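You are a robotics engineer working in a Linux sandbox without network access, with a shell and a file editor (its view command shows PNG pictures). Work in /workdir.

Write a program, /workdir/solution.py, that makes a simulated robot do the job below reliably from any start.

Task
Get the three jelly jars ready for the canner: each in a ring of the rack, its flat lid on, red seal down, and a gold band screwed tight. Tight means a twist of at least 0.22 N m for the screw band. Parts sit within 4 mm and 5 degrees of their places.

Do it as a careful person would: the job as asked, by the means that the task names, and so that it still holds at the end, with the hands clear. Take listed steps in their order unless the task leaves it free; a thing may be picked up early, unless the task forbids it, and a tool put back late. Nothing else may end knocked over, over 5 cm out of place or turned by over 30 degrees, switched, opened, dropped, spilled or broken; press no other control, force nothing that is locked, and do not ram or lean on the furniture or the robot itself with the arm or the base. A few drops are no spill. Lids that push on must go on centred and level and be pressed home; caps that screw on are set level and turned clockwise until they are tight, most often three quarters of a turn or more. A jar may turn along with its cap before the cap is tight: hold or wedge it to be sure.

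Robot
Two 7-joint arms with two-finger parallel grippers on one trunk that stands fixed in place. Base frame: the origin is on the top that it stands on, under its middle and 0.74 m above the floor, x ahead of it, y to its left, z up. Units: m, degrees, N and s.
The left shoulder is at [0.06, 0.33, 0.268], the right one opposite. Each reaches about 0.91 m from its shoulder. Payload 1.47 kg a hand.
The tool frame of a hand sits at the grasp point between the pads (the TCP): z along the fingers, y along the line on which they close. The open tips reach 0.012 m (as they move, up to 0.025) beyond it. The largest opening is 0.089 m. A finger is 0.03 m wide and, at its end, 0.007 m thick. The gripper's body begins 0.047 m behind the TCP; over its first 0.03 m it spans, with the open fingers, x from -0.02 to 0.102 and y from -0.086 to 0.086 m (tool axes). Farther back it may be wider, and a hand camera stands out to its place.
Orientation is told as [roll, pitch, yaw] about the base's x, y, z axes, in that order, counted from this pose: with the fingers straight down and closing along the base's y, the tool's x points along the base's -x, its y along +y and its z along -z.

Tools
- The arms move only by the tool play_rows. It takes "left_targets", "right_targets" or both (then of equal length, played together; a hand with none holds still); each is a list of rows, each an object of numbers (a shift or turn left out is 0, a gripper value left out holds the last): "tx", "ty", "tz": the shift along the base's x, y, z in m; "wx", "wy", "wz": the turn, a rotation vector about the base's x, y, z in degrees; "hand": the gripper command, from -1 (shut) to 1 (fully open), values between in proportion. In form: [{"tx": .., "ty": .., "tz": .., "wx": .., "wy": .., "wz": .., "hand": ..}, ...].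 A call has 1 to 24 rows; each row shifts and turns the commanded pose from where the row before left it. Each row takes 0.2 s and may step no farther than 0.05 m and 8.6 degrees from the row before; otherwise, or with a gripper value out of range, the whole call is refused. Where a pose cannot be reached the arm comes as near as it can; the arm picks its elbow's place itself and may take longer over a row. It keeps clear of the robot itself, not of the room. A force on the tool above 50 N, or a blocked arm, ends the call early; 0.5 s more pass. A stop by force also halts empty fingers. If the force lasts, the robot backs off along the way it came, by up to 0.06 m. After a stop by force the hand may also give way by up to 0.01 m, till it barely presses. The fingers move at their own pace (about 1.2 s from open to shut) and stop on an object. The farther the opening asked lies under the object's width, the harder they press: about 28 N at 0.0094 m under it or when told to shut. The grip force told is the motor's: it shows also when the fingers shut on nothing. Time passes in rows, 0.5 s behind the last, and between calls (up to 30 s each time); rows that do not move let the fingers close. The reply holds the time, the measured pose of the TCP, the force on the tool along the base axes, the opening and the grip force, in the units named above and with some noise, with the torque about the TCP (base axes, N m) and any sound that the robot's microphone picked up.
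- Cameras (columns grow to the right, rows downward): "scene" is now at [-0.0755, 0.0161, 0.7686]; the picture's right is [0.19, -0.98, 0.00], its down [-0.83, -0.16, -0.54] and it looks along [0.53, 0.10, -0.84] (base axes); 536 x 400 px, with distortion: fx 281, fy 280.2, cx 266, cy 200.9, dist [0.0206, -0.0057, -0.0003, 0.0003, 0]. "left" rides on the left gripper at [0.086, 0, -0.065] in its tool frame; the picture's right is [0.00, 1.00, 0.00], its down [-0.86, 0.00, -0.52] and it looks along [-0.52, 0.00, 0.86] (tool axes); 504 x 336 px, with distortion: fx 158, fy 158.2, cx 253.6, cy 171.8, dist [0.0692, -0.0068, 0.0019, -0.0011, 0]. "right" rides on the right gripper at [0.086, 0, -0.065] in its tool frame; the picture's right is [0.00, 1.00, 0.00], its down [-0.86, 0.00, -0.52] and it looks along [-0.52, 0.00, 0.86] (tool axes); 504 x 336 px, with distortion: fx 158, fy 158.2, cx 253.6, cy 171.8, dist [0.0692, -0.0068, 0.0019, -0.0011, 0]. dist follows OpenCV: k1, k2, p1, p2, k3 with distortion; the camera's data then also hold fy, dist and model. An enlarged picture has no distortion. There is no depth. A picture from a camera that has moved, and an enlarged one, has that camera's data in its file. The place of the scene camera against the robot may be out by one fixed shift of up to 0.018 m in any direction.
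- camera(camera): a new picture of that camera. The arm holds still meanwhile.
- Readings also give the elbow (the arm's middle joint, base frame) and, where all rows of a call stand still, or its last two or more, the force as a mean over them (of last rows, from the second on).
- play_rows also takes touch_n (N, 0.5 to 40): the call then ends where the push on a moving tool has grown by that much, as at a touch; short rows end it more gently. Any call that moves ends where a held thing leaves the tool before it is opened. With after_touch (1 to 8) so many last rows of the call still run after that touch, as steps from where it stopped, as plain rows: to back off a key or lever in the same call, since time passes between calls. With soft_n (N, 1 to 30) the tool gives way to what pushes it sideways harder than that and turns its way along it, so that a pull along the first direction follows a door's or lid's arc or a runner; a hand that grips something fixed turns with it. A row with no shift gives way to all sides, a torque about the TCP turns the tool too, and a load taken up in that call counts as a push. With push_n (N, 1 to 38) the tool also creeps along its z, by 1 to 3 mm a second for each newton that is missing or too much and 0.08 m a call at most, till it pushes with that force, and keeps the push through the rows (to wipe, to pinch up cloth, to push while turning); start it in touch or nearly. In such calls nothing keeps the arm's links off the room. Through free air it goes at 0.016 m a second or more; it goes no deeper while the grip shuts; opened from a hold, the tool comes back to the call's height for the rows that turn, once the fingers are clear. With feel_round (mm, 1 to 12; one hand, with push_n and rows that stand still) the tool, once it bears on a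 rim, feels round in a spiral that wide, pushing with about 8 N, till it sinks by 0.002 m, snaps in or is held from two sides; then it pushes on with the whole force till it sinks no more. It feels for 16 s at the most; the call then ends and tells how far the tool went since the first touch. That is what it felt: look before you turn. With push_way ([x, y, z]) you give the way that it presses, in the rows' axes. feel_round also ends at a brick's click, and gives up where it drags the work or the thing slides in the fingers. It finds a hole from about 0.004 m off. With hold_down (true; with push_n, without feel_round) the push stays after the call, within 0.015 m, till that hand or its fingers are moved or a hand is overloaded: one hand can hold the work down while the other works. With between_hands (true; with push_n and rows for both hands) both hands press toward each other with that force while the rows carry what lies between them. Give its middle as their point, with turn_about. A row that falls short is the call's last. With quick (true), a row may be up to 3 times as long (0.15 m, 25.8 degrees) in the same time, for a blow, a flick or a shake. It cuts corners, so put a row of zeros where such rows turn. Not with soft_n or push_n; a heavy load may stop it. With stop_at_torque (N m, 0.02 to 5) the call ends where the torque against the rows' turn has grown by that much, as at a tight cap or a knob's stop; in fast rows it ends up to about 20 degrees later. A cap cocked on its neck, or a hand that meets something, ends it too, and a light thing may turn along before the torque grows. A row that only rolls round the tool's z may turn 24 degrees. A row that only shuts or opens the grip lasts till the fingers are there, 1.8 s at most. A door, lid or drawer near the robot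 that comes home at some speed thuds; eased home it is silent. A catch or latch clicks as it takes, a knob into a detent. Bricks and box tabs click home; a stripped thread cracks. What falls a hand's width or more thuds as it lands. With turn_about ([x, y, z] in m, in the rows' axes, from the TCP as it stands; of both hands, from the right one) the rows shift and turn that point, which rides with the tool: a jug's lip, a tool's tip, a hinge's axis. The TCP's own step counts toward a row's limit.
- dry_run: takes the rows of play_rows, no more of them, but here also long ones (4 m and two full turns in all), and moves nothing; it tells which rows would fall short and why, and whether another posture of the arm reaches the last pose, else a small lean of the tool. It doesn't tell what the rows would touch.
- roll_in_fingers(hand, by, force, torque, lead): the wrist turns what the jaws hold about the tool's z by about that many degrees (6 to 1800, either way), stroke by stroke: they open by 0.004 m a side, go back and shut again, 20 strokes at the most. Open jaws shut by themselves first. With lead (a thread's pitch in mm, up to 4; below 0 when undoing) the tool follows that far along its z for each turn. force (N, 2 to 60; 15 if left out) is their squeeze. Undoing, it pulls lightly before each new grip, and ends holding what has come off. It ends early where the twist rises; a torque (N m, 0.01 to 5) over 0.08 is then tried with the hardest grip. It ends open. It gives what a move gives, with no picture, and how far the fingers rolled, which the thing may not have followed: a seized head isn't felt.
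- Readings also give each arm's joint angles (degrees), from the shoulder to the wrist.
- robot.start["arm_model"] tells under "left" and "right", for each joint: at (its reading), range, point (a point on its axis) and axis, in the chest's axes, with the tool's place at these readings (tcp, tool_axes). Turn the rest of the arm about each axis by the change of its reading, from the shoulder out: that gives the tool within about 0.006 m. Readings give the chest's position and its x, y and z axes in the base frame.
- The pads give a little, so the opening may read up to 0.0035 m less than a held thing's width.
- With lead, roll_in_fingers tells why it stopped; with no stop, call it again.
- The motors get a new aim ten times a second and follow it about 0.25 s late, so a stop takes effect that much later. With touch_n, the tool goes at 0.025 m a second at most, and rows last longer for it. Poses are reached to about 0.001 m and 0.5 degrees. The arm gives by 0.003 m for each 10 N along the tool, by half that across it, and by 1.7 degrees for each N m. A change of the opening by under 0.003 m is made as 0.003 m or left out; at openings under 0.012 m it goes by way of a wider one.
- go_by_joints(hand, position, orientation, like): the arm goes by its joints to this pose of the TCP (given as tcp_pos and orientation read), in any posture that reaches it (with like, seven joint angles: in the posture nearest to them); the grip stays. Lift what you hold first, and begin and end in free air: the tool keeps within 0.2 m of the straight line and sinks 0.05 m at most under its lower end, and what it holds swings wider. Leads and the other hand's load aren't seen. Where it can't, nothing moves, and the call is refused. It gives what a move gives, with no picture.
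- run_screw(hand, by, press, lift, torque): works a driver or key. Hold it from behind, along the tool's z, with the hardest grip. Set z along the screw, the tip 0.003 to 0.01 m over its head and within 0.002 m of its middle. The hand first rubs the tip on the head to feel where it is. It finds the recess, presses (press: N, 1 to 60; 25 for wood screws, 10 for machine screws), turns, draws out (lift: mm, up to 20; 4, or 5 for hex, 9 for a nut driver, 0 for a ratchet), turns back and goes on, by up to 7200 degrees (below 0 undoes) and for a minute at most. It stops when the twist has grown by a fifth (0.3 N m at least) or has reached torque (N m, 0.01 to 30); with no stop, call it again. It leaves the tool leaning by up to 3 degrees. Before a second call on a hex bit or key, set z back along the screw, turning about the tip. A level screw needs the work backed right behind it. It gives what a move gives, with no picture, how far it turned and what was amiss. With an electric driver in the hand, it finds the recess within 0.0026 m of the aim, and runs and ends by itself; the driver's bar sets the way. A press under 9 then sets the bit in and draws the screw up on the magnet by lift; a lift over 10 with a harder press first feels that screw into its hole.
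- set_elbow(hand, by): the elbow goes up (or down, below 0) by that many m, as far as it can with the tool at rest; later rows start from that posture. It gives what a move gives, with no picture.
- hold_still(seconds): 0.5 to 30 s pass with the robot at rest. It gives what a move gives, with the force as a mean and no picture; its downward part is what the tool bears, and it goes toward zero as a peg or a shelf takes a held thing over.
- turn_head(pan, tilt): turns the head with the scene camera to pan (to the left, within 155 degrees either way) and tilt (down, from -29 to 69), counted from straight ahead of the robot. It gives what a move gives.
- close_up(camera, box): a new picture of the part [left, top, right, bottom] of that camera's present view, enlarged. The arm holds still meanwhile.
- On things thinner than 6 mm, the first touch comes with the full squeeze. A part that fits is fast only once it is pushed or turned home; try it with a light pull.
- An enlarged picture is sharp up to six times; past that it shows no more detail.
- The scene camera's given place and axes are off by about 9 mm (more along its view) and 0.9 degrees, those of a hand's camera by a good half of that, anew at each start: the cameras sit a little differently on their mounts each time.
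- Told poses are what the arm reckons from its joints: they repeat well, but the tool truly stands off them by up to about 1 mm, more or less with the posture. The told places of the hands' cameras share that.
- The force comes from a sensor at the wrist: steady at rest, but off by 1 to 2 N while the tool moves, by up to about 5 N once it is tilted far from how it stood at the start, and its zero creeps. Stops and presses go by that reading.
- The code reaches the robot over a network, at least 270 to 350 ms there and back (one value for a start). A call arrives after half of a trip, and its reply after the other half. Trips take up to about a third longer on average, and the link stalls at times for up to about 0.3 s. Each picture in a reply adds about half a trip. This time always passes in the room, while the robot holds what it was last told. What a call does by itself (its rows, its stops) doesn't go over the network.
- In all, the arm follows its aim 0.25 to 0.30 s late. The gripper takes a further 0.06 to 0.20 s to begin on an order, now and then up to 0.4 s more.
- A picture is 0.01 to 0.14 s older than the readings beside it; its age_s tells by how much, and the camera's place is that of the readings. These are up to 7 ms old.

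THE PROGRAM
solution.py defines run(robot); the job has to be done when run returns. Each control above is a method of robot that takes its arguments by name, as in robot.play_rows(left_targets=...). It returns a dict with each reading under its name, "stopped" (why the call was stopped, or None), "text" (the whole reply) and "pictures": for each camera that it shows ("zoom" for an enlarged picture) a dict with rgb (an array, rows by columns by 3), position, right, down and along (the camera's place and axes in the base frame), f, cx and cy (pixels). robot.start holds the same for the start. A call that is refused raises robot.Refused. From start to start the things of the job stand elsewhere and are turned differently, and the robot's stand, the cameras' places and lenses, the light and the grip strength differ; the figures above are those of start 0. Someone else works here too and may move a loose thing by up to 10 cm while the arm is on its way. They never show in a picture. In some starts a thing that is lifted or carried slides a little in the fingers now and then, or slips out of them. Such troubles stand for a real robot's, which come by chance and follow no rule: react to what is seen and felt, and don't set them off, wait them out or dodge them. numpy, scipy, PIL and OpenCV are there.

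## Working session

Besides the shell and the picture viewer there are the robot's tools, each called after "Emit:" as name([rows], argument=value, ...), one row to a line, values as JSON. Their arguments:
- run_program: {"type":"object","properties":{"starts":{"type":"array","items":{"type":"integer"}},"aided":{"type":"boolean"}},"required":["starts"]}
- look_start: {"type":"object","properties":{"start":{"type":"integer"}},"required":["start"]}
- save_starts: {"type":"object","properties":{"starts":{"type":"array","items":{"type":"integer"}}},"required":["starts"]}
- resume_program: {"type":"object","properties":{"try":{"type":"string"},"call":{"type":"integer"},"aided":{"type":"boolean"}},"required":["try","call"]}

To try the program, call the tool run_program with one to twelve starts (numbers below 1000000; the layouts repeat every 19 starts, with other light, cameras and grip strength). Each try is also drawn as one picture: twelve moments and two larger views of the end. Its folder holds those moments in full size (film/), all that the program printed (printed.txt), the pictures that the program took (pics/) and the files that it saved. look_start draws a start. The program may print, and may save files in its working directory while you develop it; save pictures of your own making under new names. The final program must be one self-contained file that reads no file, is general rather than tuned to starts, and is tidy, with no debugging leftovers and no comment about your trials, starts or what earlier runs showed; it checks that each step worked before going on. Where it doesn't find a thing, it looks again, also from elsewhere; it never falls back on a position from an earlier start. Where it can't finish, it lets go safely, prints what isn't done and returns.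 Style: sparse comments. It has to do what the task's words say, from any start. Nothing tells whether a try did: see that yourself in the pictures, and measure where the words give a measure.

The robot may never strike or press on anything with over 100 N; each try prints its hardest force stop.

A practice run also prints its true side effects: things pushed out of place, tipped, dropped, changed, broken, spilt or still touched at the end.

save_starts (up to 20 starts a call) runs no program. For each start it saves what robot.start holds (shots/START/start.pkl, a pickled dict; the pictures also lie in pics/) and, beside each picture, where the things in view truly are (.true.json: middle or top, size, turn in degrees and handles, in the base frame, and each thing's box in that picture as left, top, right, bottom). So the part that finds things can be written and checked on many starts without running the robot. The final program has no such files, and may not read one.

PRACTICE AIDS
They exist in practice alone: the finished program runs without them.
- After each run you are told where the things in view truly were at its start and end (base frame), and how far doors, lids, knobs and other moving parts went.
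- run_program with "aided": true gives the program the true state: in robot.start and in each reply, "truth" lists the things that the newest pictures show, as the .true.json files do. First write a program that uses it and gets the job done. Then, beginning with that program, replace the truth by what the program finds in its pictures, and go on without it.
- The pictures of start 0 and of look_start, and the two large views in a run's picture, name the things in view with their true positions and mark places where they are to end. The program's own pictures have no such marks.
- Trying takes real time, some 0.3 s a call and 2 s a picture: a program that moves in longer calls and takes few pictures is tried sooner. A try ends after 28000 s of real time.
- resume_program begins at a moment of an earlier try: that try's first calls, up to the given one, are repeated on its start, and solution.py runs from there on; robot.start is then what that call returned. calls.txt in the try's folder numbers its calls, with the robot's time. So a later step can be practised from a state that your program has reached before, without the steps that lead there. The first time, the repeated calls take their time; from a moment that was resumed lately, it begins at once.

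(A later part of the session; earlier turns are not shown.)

```bash
cd /workdir && python3 -c "
from PIL import Image
for name,rng in (('a',range(0,9)),('b',range(9,19))):
    ims=[Image.open(f'shots/{s}/pics/000_scene.png') for s in rng]
    W,H=536,400
    n=len(ims)
    cols=3 if n==9 else 4
    M=Image.new('RGB',(W*cols,H*3))
    for i,im in enumerate(ims): M.paste(im,((i%cols)*W,(i//cols)*H))
    M.save(f'pics/m_{name}.png')
"
```

```text
(no output)
```

View /workdir/pics/m_a.png

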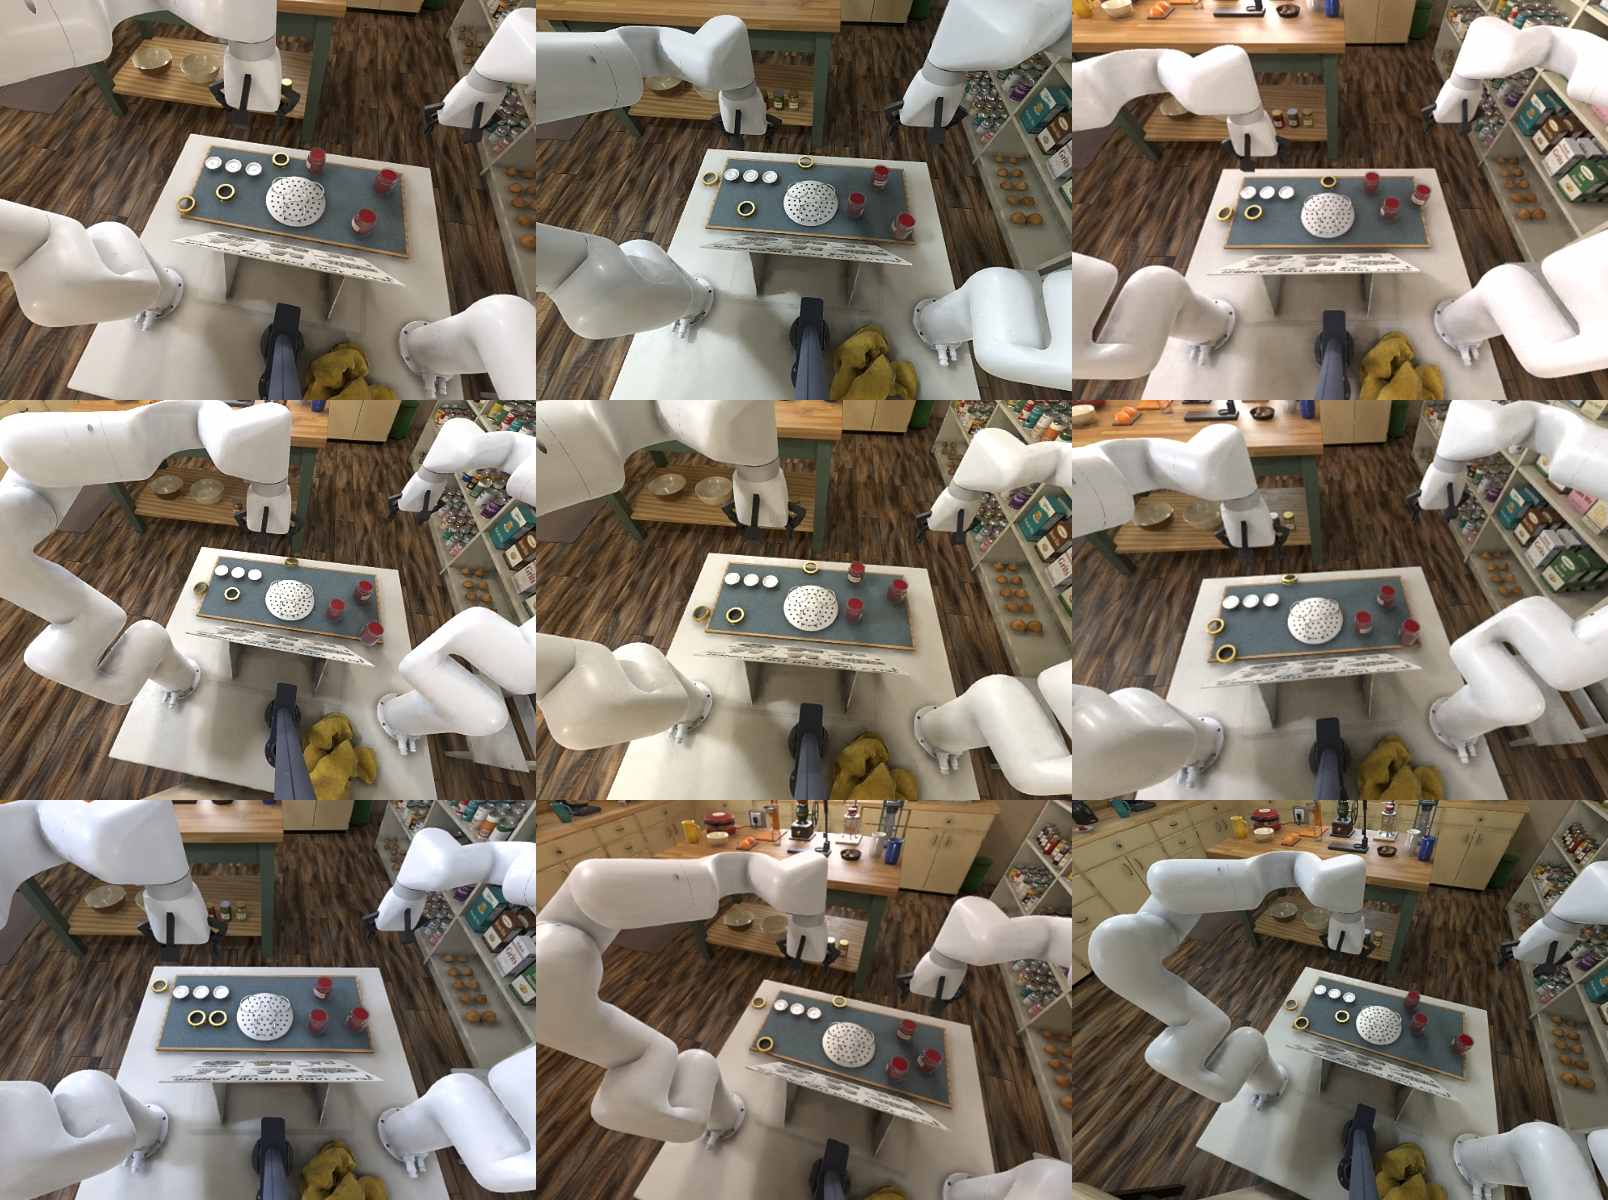

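View /workdir/pics/m_b.png

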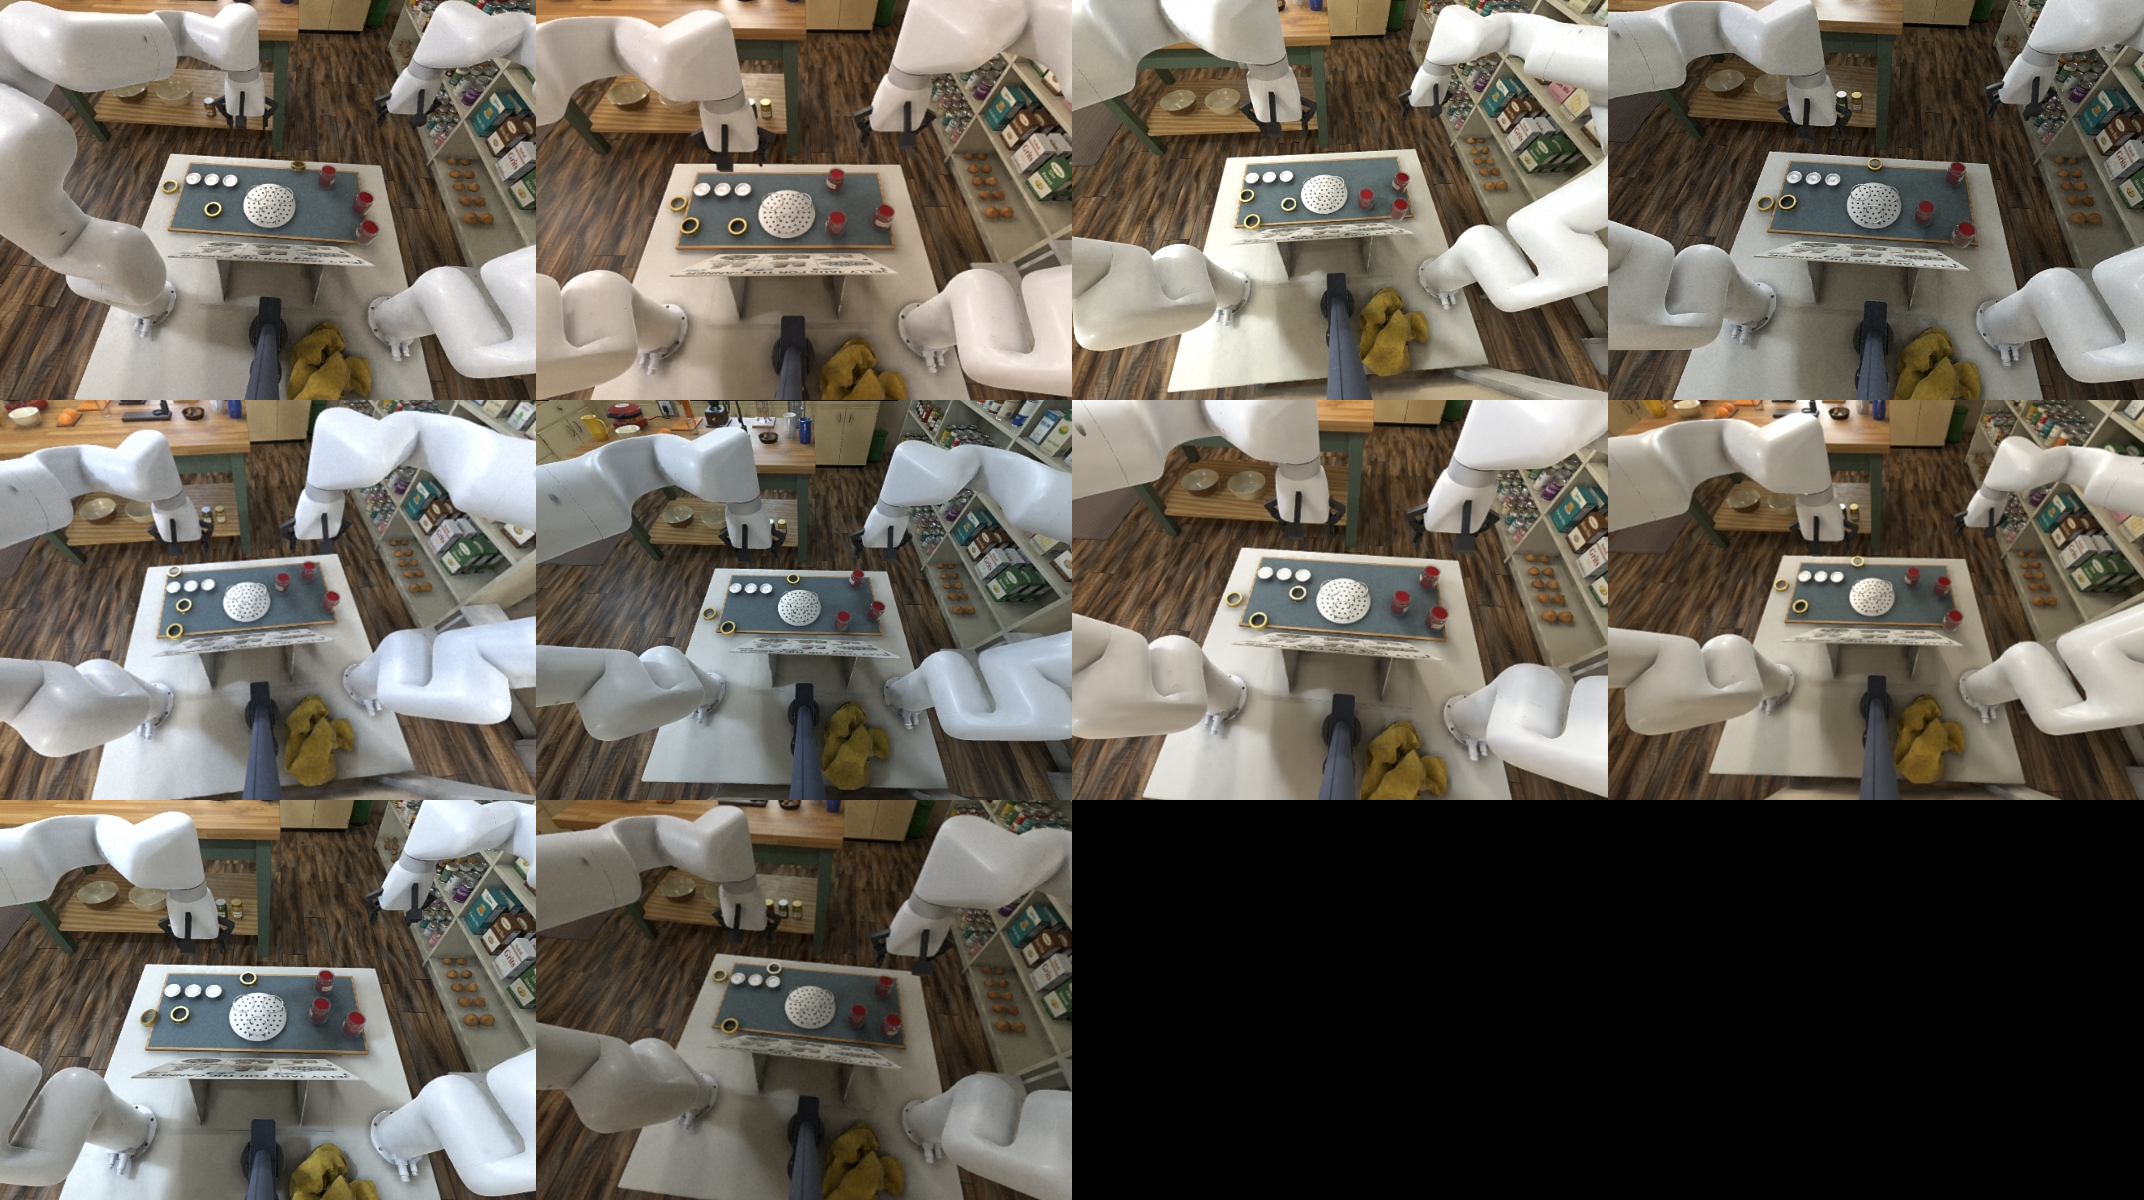

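```bash
cd /workdir && cat > solution.py <<'EOF'
import numpy as np, pickle
from scipy.spatial.transform import Rotation as Rot

def run(robot):
    st = robot.start
    pos = {h: np.array(st[h+'_tcp_pos']) for h in ('left','right')}
    def go(h, p):
        d = np.array(p)-pos[h]
        n = max(1,int(np.ceil(np.linalg.norm(d)/0.04)))
        r = robot.play_rows(**{h+'_targets':[dict(tx=d[0]/n,ty=d[1]/n,tz=d[2]/n)]*n})
        pos[h]=np.array(p)
        print(r['text']); print(list(r['pictures']))
        return r
    print(st.get('truth'))
    r=robot.close_up(camera='scene', box=[170,130,420,290]); print(r['text']); print({k:(v if k!='rgb' else v.shape) for k,v in r['pictures']['zoom'].items()})
    robot.close_up(camera='scene', box=[255,165,340,235])
    robot.close_up(camera='scene', box=[190,140,280,210])
    go('left',[0.50,0.03,0.30])
    robot.camera(camera='left')
    r=robot.close_up(camera='left', box=[120,0,390,110]); print(r['text']); print({k:(v if k!='rgb' else v.shape) for k,v in r['pictures']['zoom'].items()})
    go('left',[0.485,0.025,0.15])
    robot.camera(camera='left')
    robot.close_up(camera='left', box=[150,0,360,170])
    go('left',[0.57,0.243,0.15])
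    go('left',[0.57,0.243,0.07])
    robot.camera(camera='left')
    robot.close_up(camera='left', box=[100,0,400,170])
    go('left',[0.485,0.243,0.06])
    robot.camera(camera='left')
    robot.close_up(camera='left', box=[150,100,360,240])
    go('left',[0.385,0.243,0.06])
    robot.camera(camera='left')
    robot.close_up(camera='left', box=[150,100,360,240])
    go('right',[0.497,-0.231,0.2])
    go('right',[0.497,-0.231,0.13])
    robot.camera(camera='right')
    robot.close_up(camera='right', box=[150,70,360,240])
EOF
```

```text
(no output)
```

Emit:
run_program(starts=[0], aided=true)

```text
start 0: the program ran to its end; ended at 23 s after 23 calls; force stops 0; side effects: none; picture: runs/002_start0/film.png
truly, at the start (base frame, m): jelly jar middle [0.537, -0.018, 0.052], turned -171.0 degrees; flat lid middle [0.485, 0.175, 0.03], turned 90.0 degrees; jelly jar middle [0.343, -0.17, 0.052], turned -164.0 degrees; flat lid middle [0.485, 0.243, 0.03], turned 90.0 degrees; jelly jar middle [0.497, -0.231, 0.052], turned 101.0 degrees; flat lid middle [0.485, 0.311, 0.03], turned 90.0 degrees; screw band middle [0.549, 0.097, 0.02], turned -7.0 degrees; screw band middle [0.385, 0.243, 0.02], turned 90.0 degrees; screw band middle [0.319, 0.348, 0.02], turned -133.0 degrees; canning rack middle [0.4, 0.025, 0.03], turned 90.0 degrees; leaflet middle [0.16, 0.028, 0.133], turned 90.0 degrees; parts board middle [0.43, 0.025, 0.014], turned 90.0 degrees
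truly, at the end (base frame, m): jelly jar middle [0.537, -0.018, 0.052], turned -171.0 degrees; flat lid middle [0.485, 0.175, 0.03], turned 90.0 degrees; jelly jar middle [0.343, -0.17, 0.052], turned -164.0 degrees; flat lid middle [0.485, 0.243, 0.03], turned 90.0 degrees; jelly jar middle [0.497, -0.231, 0.052], turned 101.0 degrees; flat lid middle [0.485, 0.311, 0.03], turned 90.0 degrees; screw band middle [0.549, 0.097, 0.02], turned -7.0 degrees; screw band middle [0.385, 0.243, 0.02], turned 90.0 degrees; screw band middle [0.319, 0.348, 0.02], turned -133.0 degrees; canning rack middle [0.4, 0.025, 0.03], turned 90.0 degrees; parts board middle [0.43, 0.025, 0.014], turned 90.0 degrees; leaflet middle [0.16, 0.028, 0.133], turned 90.0 degrees
xes: [[1.0, 0.0, 0.0], [0.0, 1.0, 0.0], [0.0, 0.0, 1.0]]
head pan, tilt: [10.8, 57.5]
[]
clock: 17.9
left_tcp_pos: [0.3849, 0.243, 0.0611]
left_orientation: [0.0, -0.2, 0.0]
left_force: [0.4, 0.1, 0.0]
left_wrist_torque: [-0.01, 0.05, 0.0]
left_grip_width: 0.0888
left_gripper_force: 0.0
left_joint angles: [26.8, -6.3, -12.2, 156.0, -2.7, 29.9, -163.0]
left_elbow: [0.0819, 0.331, 0.565]
right_tcp_pos: [0.5497, -0.3302, 0.2161]
right_orientation: [0.0, 0.0, 0.0]
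right_force: [-0.2, 0.1, -0.1]
right_wrist_torque: [-0.02, -0.03, 0.01]
right_grip_width: 0.0888
right_gripper_force: 0.0
right_joint angles: [104.7, -39.0, -88.5, 111.1, -40.7, 74.7, -150.5]
right_elbow: [0.157, -0.4941, 0.497]
left joints allow a turn about the tool's z of: [10.0, -340.0]
chest position: [-0.0001, -0.0001, 0.2679]
chest axes: [[1.0, 0.0, 0.0], [0.0, 1.0, 0.0], [0.0, 0.0, 1.0]]
head pan, tilt: [10.8, 57.5]
[]
clock: 20.8
left_tcp_pos: [0.3853, 0.2431, 0.061]
left_orientation: [0.0, 0.0, 0.0]
left_force: [0.4, 0.0, 0.2]
left_wrist_torque: [0.0, 0.06, 0.0]
left_grip_width: 0.0888
left_gripper_force: 0.2
left_joint angles: [26.8, -6.1, -12.3, 155.8, -2.6, 30.2, -163.2]
left_elbow: [0.083, 0.331, 0.5651]
right_tcp_pos: [0.497, -0.2311, 0.2]
right_orientation: [-0.2, -0.1, -0.1]
right_force: [0.0, 0.1, 0.0]
right_wrist_torque: [-0.02, 0.0, 0.01]
right_grip_width: 0.0888
right_gripper_force: 0.0
right_joint angles: [105.4, -35.4, -81.1, 122.0, -38.0, 69.2, -138.1]
right_elbow: [0.153, -0.4741, 0.511]
right joints allow a turn about the tool's z of: [340.0, -50.0]
chest position: [-0.0001, -0.0001, 0.2679]
chest axes: [[1.0, 0.0, 0.0], [0.0, 1.0, 0.0], [0.0, 0.0, 1.0]]
head pan, tilt: [10.8, 57.5]
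[]
clock: 22.0
left_tcp_pos: [0.3854, 0.243, 0.0611]
left_orientation: [0.0, 0.0, 0.0]
left_force: [0.4, 0.0, 0.3]
left_wrist_torque: [0.0, 0.06, 0.0]
left_grip_width: 0.0888
left_gripper_force: 0.1
left_joint angles: [26.8, -6.1, -12.3, 155.8, -2.6, 30.1, -163.2]
left_elbow: [0.083, 0.331, 0.5651]
right_tcp_pos: [0.4973, -0.2312, 0.1296]
right_orientation: [0.0, 0.1, 0.0]
right_force: [-0.1, 0.1, 0.3]
right_wrist_torque: [-0.01, -0.01, 0.0]
right_grip_width: 0.0888
right_gripper_force: 0.0
right_joint angles: [112.2, -36.4, -92.8, 127.1, -43.4, 59.5, -135.6]
right_elbow: [0.1749, -0.473, 0.5021]
right joints allow a turn about the tool's z of: [340.0, -50.0]
chest position: [-0.0001, -0.0001, 0.2679]
chest axes: [[1.0, 0.0, 0.0], [0.0, 1.0, 0.0], [0.0, 0.0, 1.0]]
head pan, tilt: [10.8, 57.5]
[]
```

```bash
cd /workdir && ls runs/002_start0 runs/002_start0/pics; cat runs/002_start0/calls.txt; grep -n "position'" -A3 runs/002_start0/printed.txt | head -30
```

```text
runs/002_start0:
calls.txt
film
film.png
pics
printed.txt
solution.py

runs/002_start0/pics:
000_left.json
000_left.png
000_right.json
000_right.png
000_scene.json
000_scene.png
001_zoom.json
001_zoom.png
002_zoom.json
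002_zoom.png
003_zoom.json
003_zoom.png
005_left.json
005_left.png
006_zoom.json
006_zoom.png
009_left.json
009_left.png
010_zoom.json
010_zoom.png
014_left.json
014_left.png
015_zoom.json
015_zoom.png
017_left.json
017_left.png
018_zoom.json
018_zoom.png
021_left.json
021_left.png
022_zoom.json
022_zoom.png
026_right.json
026_right.png
027_zoom.json
027_zoom.png
1 0.2 s close_up
2 0.8 s close_up
3 1.3 s close_up
4 4.2 s play_rows
5 4.6 s camera
6 5.1 s close_up
7 7.8 s play_rows
8 8.2 s camera
9 8.7 s close_up
10 11.0 s play_rows
11 12.3 s play_rows
12 12.7 s camera
13 13.3 s close_up
14 15.1 s play_rows
15 15.5 s camera
16 16.1 s close_up
17 17.9 s play_rows
18 18.3 s camera
19 18.9 s close_up
20 20.8 s play_rows
21 22.0 s play_rows
22 22.4 s camera
23 23.0 s close_up
3:{'position': array([-0.0755,  0.0161,  0.7686]), 'right': array([ 0.1876, -0.9823,  0.    ]), 'down': array([-0.8283, -0.1582, -0.5374]), 'along': array([ 0.5279,  0.1008, -0.8433]), 'f': 605.2, 'cx': 206.3, 'cy': 178.2, 'age_s': 0.037, 'rgb': (396, 536, 3)}
4-clock: 4.2
5-left_tcp_pos: [0.4991, 0.0302, 0.3014]
6-left_orientation: [-0.1, -0.1, 0.0]
--
27:{'position': array([0.4134, 0.0307, 0.3669]), 'right': array([ 4.0e-04,  1.0e+00, -1.1e-03]), 'down': array([8.555e-01, 3.000e-04, 5.179e-01]), 'along': array([ 0.5179, -0.0011, -0.8555]), 'f': 309.6, 'cx': 248.9, 'cy': 318.9, 'age_s': 0.04, 'rgb': (332, 504, 3)}
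28-clock: 7.8
29-left_tcp_pos: [0.4847, 0.0256, 0.1509]
30-left_orientation: [0.0, 0.0, 0.0]
```

View /workdir/runs/002_start0/film.png

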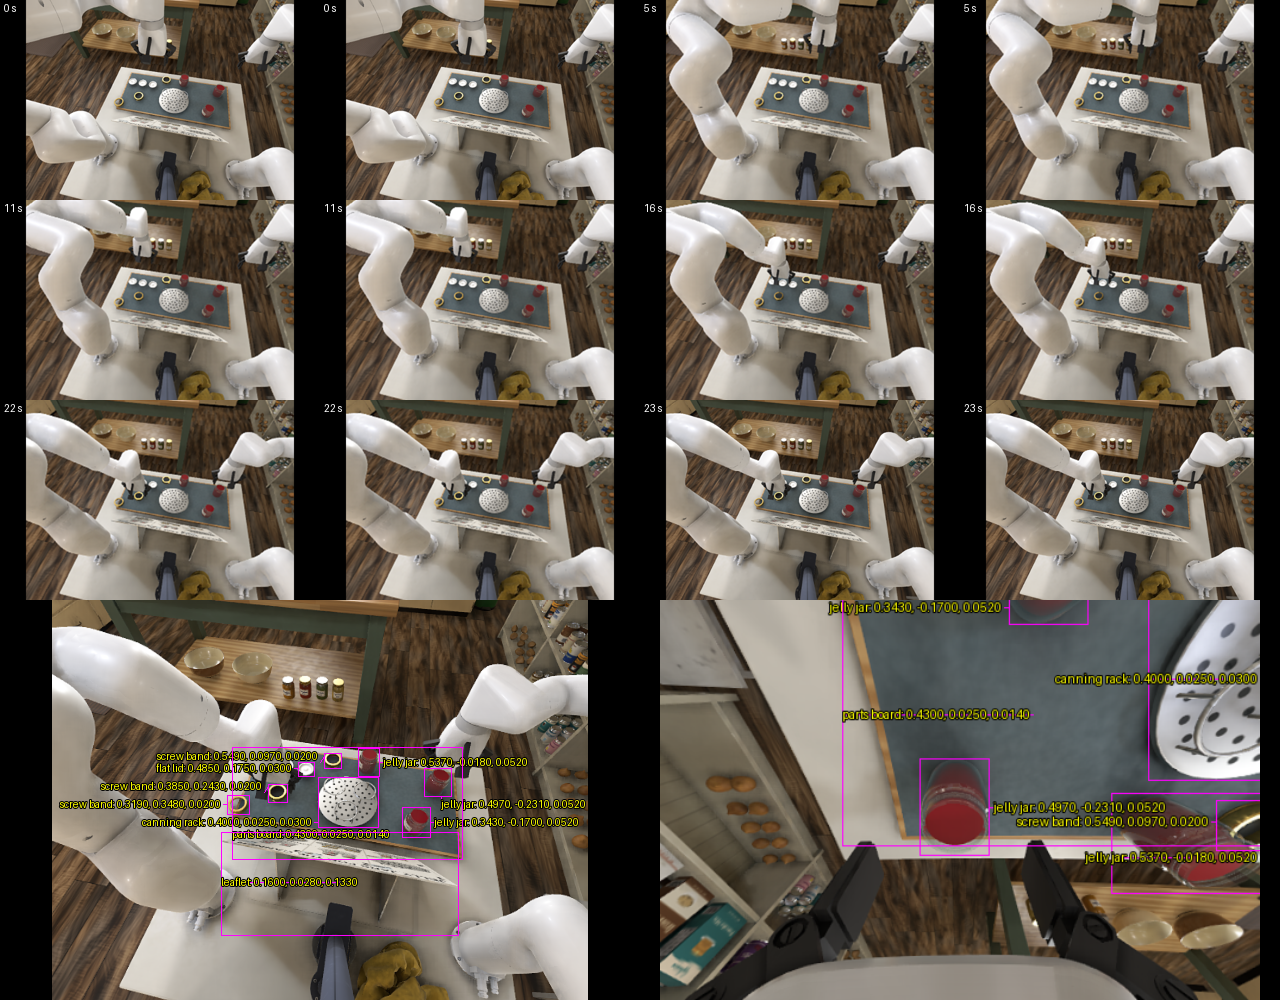

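```bash
cd /workdir && cat > mont.py <<'EOF'
import sys
from PIL import Image, ImageDraw
def mont(files, out, cols=3, scale=1.0):
    ims=[Image.open(f).convert('RGB') for f in files]
    ims=[im.resize((int(im.width*scale),int(im.height*scale)),Image.LANCZOS) for im in ims]
    W=max(i.width for i in ims);H=max(i.height for i in ims)
    rows=(len(ims)+cols-1)//cols
    M=Image.new('RGB',(W*cols,H*rows))
    for i,im in enumerate(ims):
        M.paste(im,((i%cols)*W,(i//cols)*H))
        ImageDraw.Draw(M).text(((i%cols)*W+3,(i//cols)*H+3),files[i].split('/')[-1],fill=(255,255,0))
    M.save(out)
if __name__=='__main__':
    mont(sys.argv[4:],sys.argv[1],int(sys.argv[2]),float(sys.argv[3]))
EOF
P=runs/002_start0/pics; python3 mont.py pics/a.png 3 1.2 $P/001_zoom.png $P/002_zoom.png $P/003_zoom.png $P/005_left.png $P/006_zoom.png $P/010_zoom.png $P/015_zoom.png $P/018_zoom.png $P/022_zoom.png $P/027_zoom.png $P/017_left.png $P/021_left.png
```

```text
(no output)
```

View /workdir/pics/a.png

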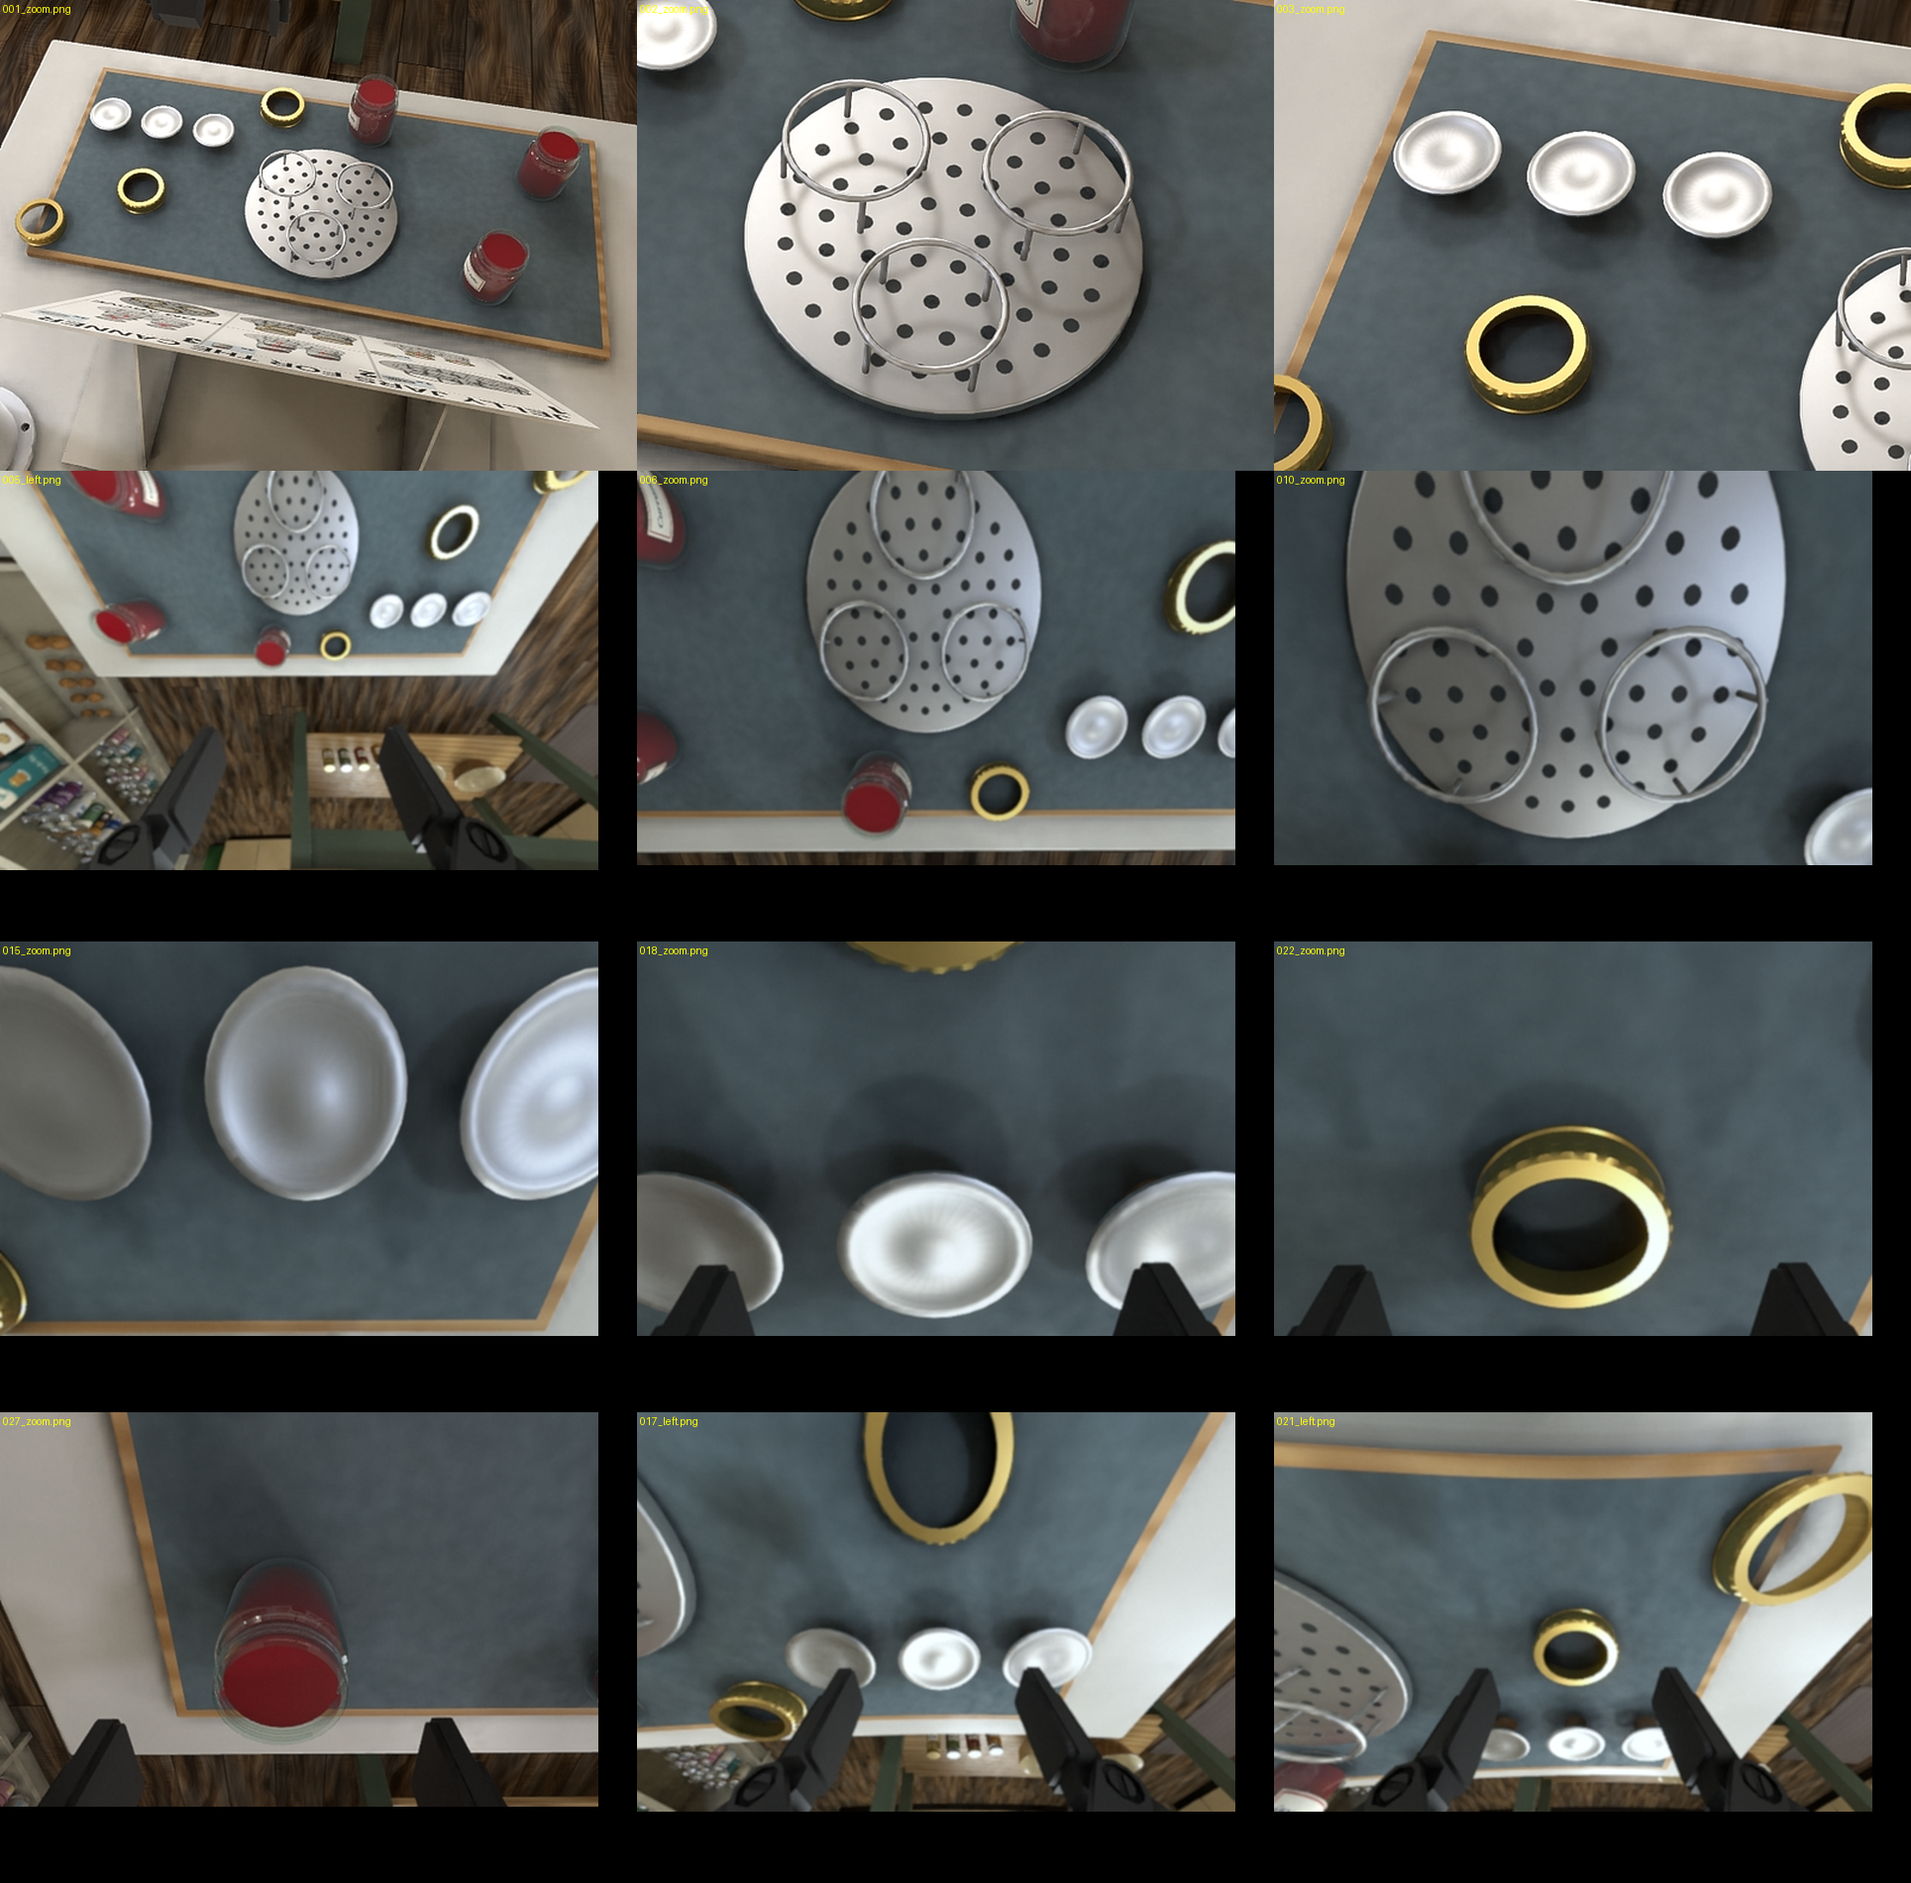

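```bash
cd /workdir && cat > mlib.py <<'EOF'
import numpy as np
from scipy.spatial.transform import Rotation as Rot
R0=np.diag([-1.,1.,-1.])
def rpy2R(o): return Rot.from_euler('xyz',o,degrees=True).as_matrix()@R0
def R2rpy(R): return Rot.from_matrix(R@R0.T).as_euler('xyz',degrees=True)
def rz(a): return Rot.from_euler('z',a,degrees=True).as_matrix()
def ry(a): return Rot.from_euler('y',a,degrees=True).as_matrix()
def rx(a): return Rot.from_euler('x',a,degrees=True).as_matrix()
class M:
    def __init__(s,robot):
        s.r=robot; s.last=robot.start
        s.p={h:np.array(robot.start[h+'_tcp_pos']) for h in ('left','right')}
        s.R={h:rpy2R(robot.start[h+'_orientation']) for h in ('left','right')}
    def sync(s,h,r=None):
        r=r or s.last
        s.p[h]=np.array(r[h+'_tcp_pos']); s.R[h]=rpy2R(r[h+'_orientation'])
    def show(s,h,tag=''):
        r=s.last
        extra=[l for l in r['text'].split('\n') if not l.startswith(('left_','right_','chest','head','clock')) and 'allow a turn' not in l]
        print(tag,h,r['clock'],r[h+'_tcp_pos'],r[h+'_orientation'],'F',r[h+'_force'],'T',r[h+'_wrist_torque'],'w',r[h+'_grip_width'],r[h+'_gripper_force'],'q',r[h+'_joint angles'],r['stopped'] or '',extra or '')
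    def go(s,h,p=None,R=None,hand=None,step=0.04,ang=8.0,tail=0,tag='',**kw):
        p=s.p[h] if p is None else np.array(p,float); R=s.R[h] if R is None else R
        d=p-s.p[h]; w=Rot.from_matrix(R@s.R[h].T).as_rotvec(degrees=True)
        n=max(1,int(np.ceil(max(np.linalg.norm(d)/step,np.linalg.norm(w)/ang)-1e-9)))
        row=dict(zip(('tx','ty','tz','wx','wy','wz'),map(float,np.r_[d,w]/n)))
        if hand is not None: row['hand']=float(hand)
        rows=[row]*n+[{'tx':0.0}]*tail
        s.p[h]=p; s.R[h]=R
        for i in range(0,len(rows),24):
            s.last=s.r.play_rows(**{h+'_targets':rows[i:i+24]},**kw)
            if s.last['stopped']:
                s.sync(h); break
        s.show(h,tag)
        return s.last
    def grip(s,h,w,tag='grip'):
        s.last=s.r.play_rows(**{h+'_targets':[dict(hand=float(np.clip(w/0.0888*2-1,-1,1)))]})
        s.show(h,tag); return s.last
    def call(s,h,name,**kw):
        s.last=getattr(s.r,name)(**kw); s.sync(h); s.show(h,name); return s.last
EOF
cat > body.py <<'EOF'
def run(robot):
    m=M(robot)
    m.go('left',[0.36,0.03,0.26],ry(75)@R0)
    robot.camera(camera='left')
    robot.close_up(camera='left', box=[100,0,400,200])
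    m.go('left',[0.40,0.03,0.24],ry(60)@R0)
    robot.camera(camera='left')
    robot.close_up(camera='left', box=[100,0,400,200])
    m.go('left',[0.40,0.2,0.24],R0)
    m.go('left',[0.36,0.243,0.10],ry(-25)@R0)
    robot.camera(camera='left')
    robot.close_up(camera='left', box=[190,120,320,210])
    m.go('right',[0.42,-0.231,0.2])
    m.go('right',[0.42,-0.231,0.14],ry(-30)@R0)
    robot.camera(camera='right')
    robot.close_up(camera='right', box=[180,80,330,200])
EOF
cat mlib.py body.py > solution.py
```

```text
(no output)
```

Emit:
run_program(starts=[0], aided=true)

```text
start 0: the program ran to its end; ended at 18 s after 14 calls; force stops 0; side effects: none; picture: runs/003_start0/film.png
truly, at the start (base frame, m): jelly jar middle [0.537, -0.018, 0.052], turned -171.0 degrees; flat lid middle [0.485, 0.175, 0.03], turned 90.0 degrees; jelly jar middle [0.343, -0.17, 0.052], turned -164.0 degrees; flat lid middle [0.485, 0.243, 0.03], turned 90.0 degrees; jelly jar middle [0.497, -0.231, 0.052], turned 101.0 degrees; flat lid middle [0.485, 0.311, 0.03], turned 90.0 degrees; screw band middle [0.549, 0.097, 0.02], turned -7.0 degrees; screw band middle [0.385, 0.243, 0.02], turned 90.0 degrees; screw band middle [0.319, 0.348, 0.02], turned -133.0 degrees; canning rack middle [0.4, 0.025, 0.03], turned 90.0 degrees; leaflet middle [0.16, 0.028, 0.133], turned 90.0 degrees; parts board middle [0.43, 0.025, 0.014], turned 90.0 degrees
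truly, at the end (base frame, m): jelly jar middle [0.537, -0.018, 0.052], turned -171.0 degrees; flat lid middle [0.485, 0.175, 0.03], turned 90.0 degrees; jelly jar middle [0.343, -0.17, 0.052], turned -164.0 degrees; flat lid middle [0.485, 0.243, 0.03], turned 90.0 degrees; jelly jar middle [0.497, -0.231, 0.052], turned 101.0 degrees; flat lid middle [0.485, 0.311, 0.03], turned 90.0 degrees; screw band middle [0.549, 0.097, 0.02], turned -7.0 degrees; screw band middle [0.385, 0.243, 0.02], turned 90.0 degrees; screw band middle [0.319, 0.348, 0.02], turned -133.0 degrees; canning rack middle [0.4, 0.025, 0.03], turned 90.0 degrees; parts board middle [0.43, 0.025, 0.014], turned 90.0 degrees; leaflet middle [0.16, 0.028, 0.133], turned 90.0 degrees
 left 2.8 [0.3596, 0.0304, 0.2601] [0.2, 74.8, -0.1] F [0.1, -0.3, 1.7] T [0.01, -0.26, -0.07] w 0.0888 0.0 q [30.7, 42.7, -6.9, 70.2, 38.4, 135.8, -148.2]  
 left 5.2 [0.3996, 0.0301, 0.24] [-0.2, 59.8, -0.3] F [0.0, -0.2, 0.9] T [0.01, -0.14, -0.04] w 0.0888 0.1 q [33.3, 41.8, -10.9, 66.5, 32.5, 127.5, -152.4]  
 left 9.6 [0.4, 0.1997, 0.2397] [-0.1, -0.1, 0.0] F [0.0, -0.1, 0.1] T [0.02, 0.0, 0.0] w 0.0888 0.1 q [39.4, -21.9, -16.5, 135.8, -6.7, 65.3, -153.2]  
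 left 11.3 [0.3597, 0.2422, 0.0987] [-0.2, -25.0, -0.1] F [-0.5, 0.6, -1.2] T [-0.08, -0.09, -0.02] w 0.0888 0.1 q [15.0, -28.6, -4.1, 176.5, -40.4, 9.8, -130.6]  
 right 14.3 [0.4198, -0.2317, 0.1998] [-0.1, -0.2, -0.1] F [0.1, 0.1, 0.2] T [-0.02, 0.02, 0.0] w 0.0888 0.0 q [86.9, -40.3, -62.1, 136.6, -37.8, 69.6, -133.3]  
 right 16.0 [0.4201, -0.2314, 0.1399] [0.0, -29.8, 0.1] F [-0.1, 0.3, -0.3] T [-0.06, -0.02, -0.03] w 0.0888 0.1 q [68.5, -39.3, -56.8, 161.2, -80.5, 37.1, -103.8]
```

```bash
cd /workdir && P=runs/003_start0/pics; ls $P | grep png | tr '\n' ' '; python3 -c "
from PIL import Image
import glob
from mont import mont
fs=sorted(glob.glob('$P/0*_zoom.png'))+sorted(glob.glob('$P/0*_left.png'))[1:3]
import os
o=[]
for f in fs:
    g='pics/t_'+os.path.basename(f); Image.open(f).rotate(180).save(g); o.append(g)
mont(o,'pics/a.png',2,1.5)
"
```

```text
000_left.png 000_right.png 000_scene.png 002_left.png 003_zoom.png 006_left.png 007_zoom.png 011_left.png 012_zoom.png 015_right.png 017_zoom.png 
```

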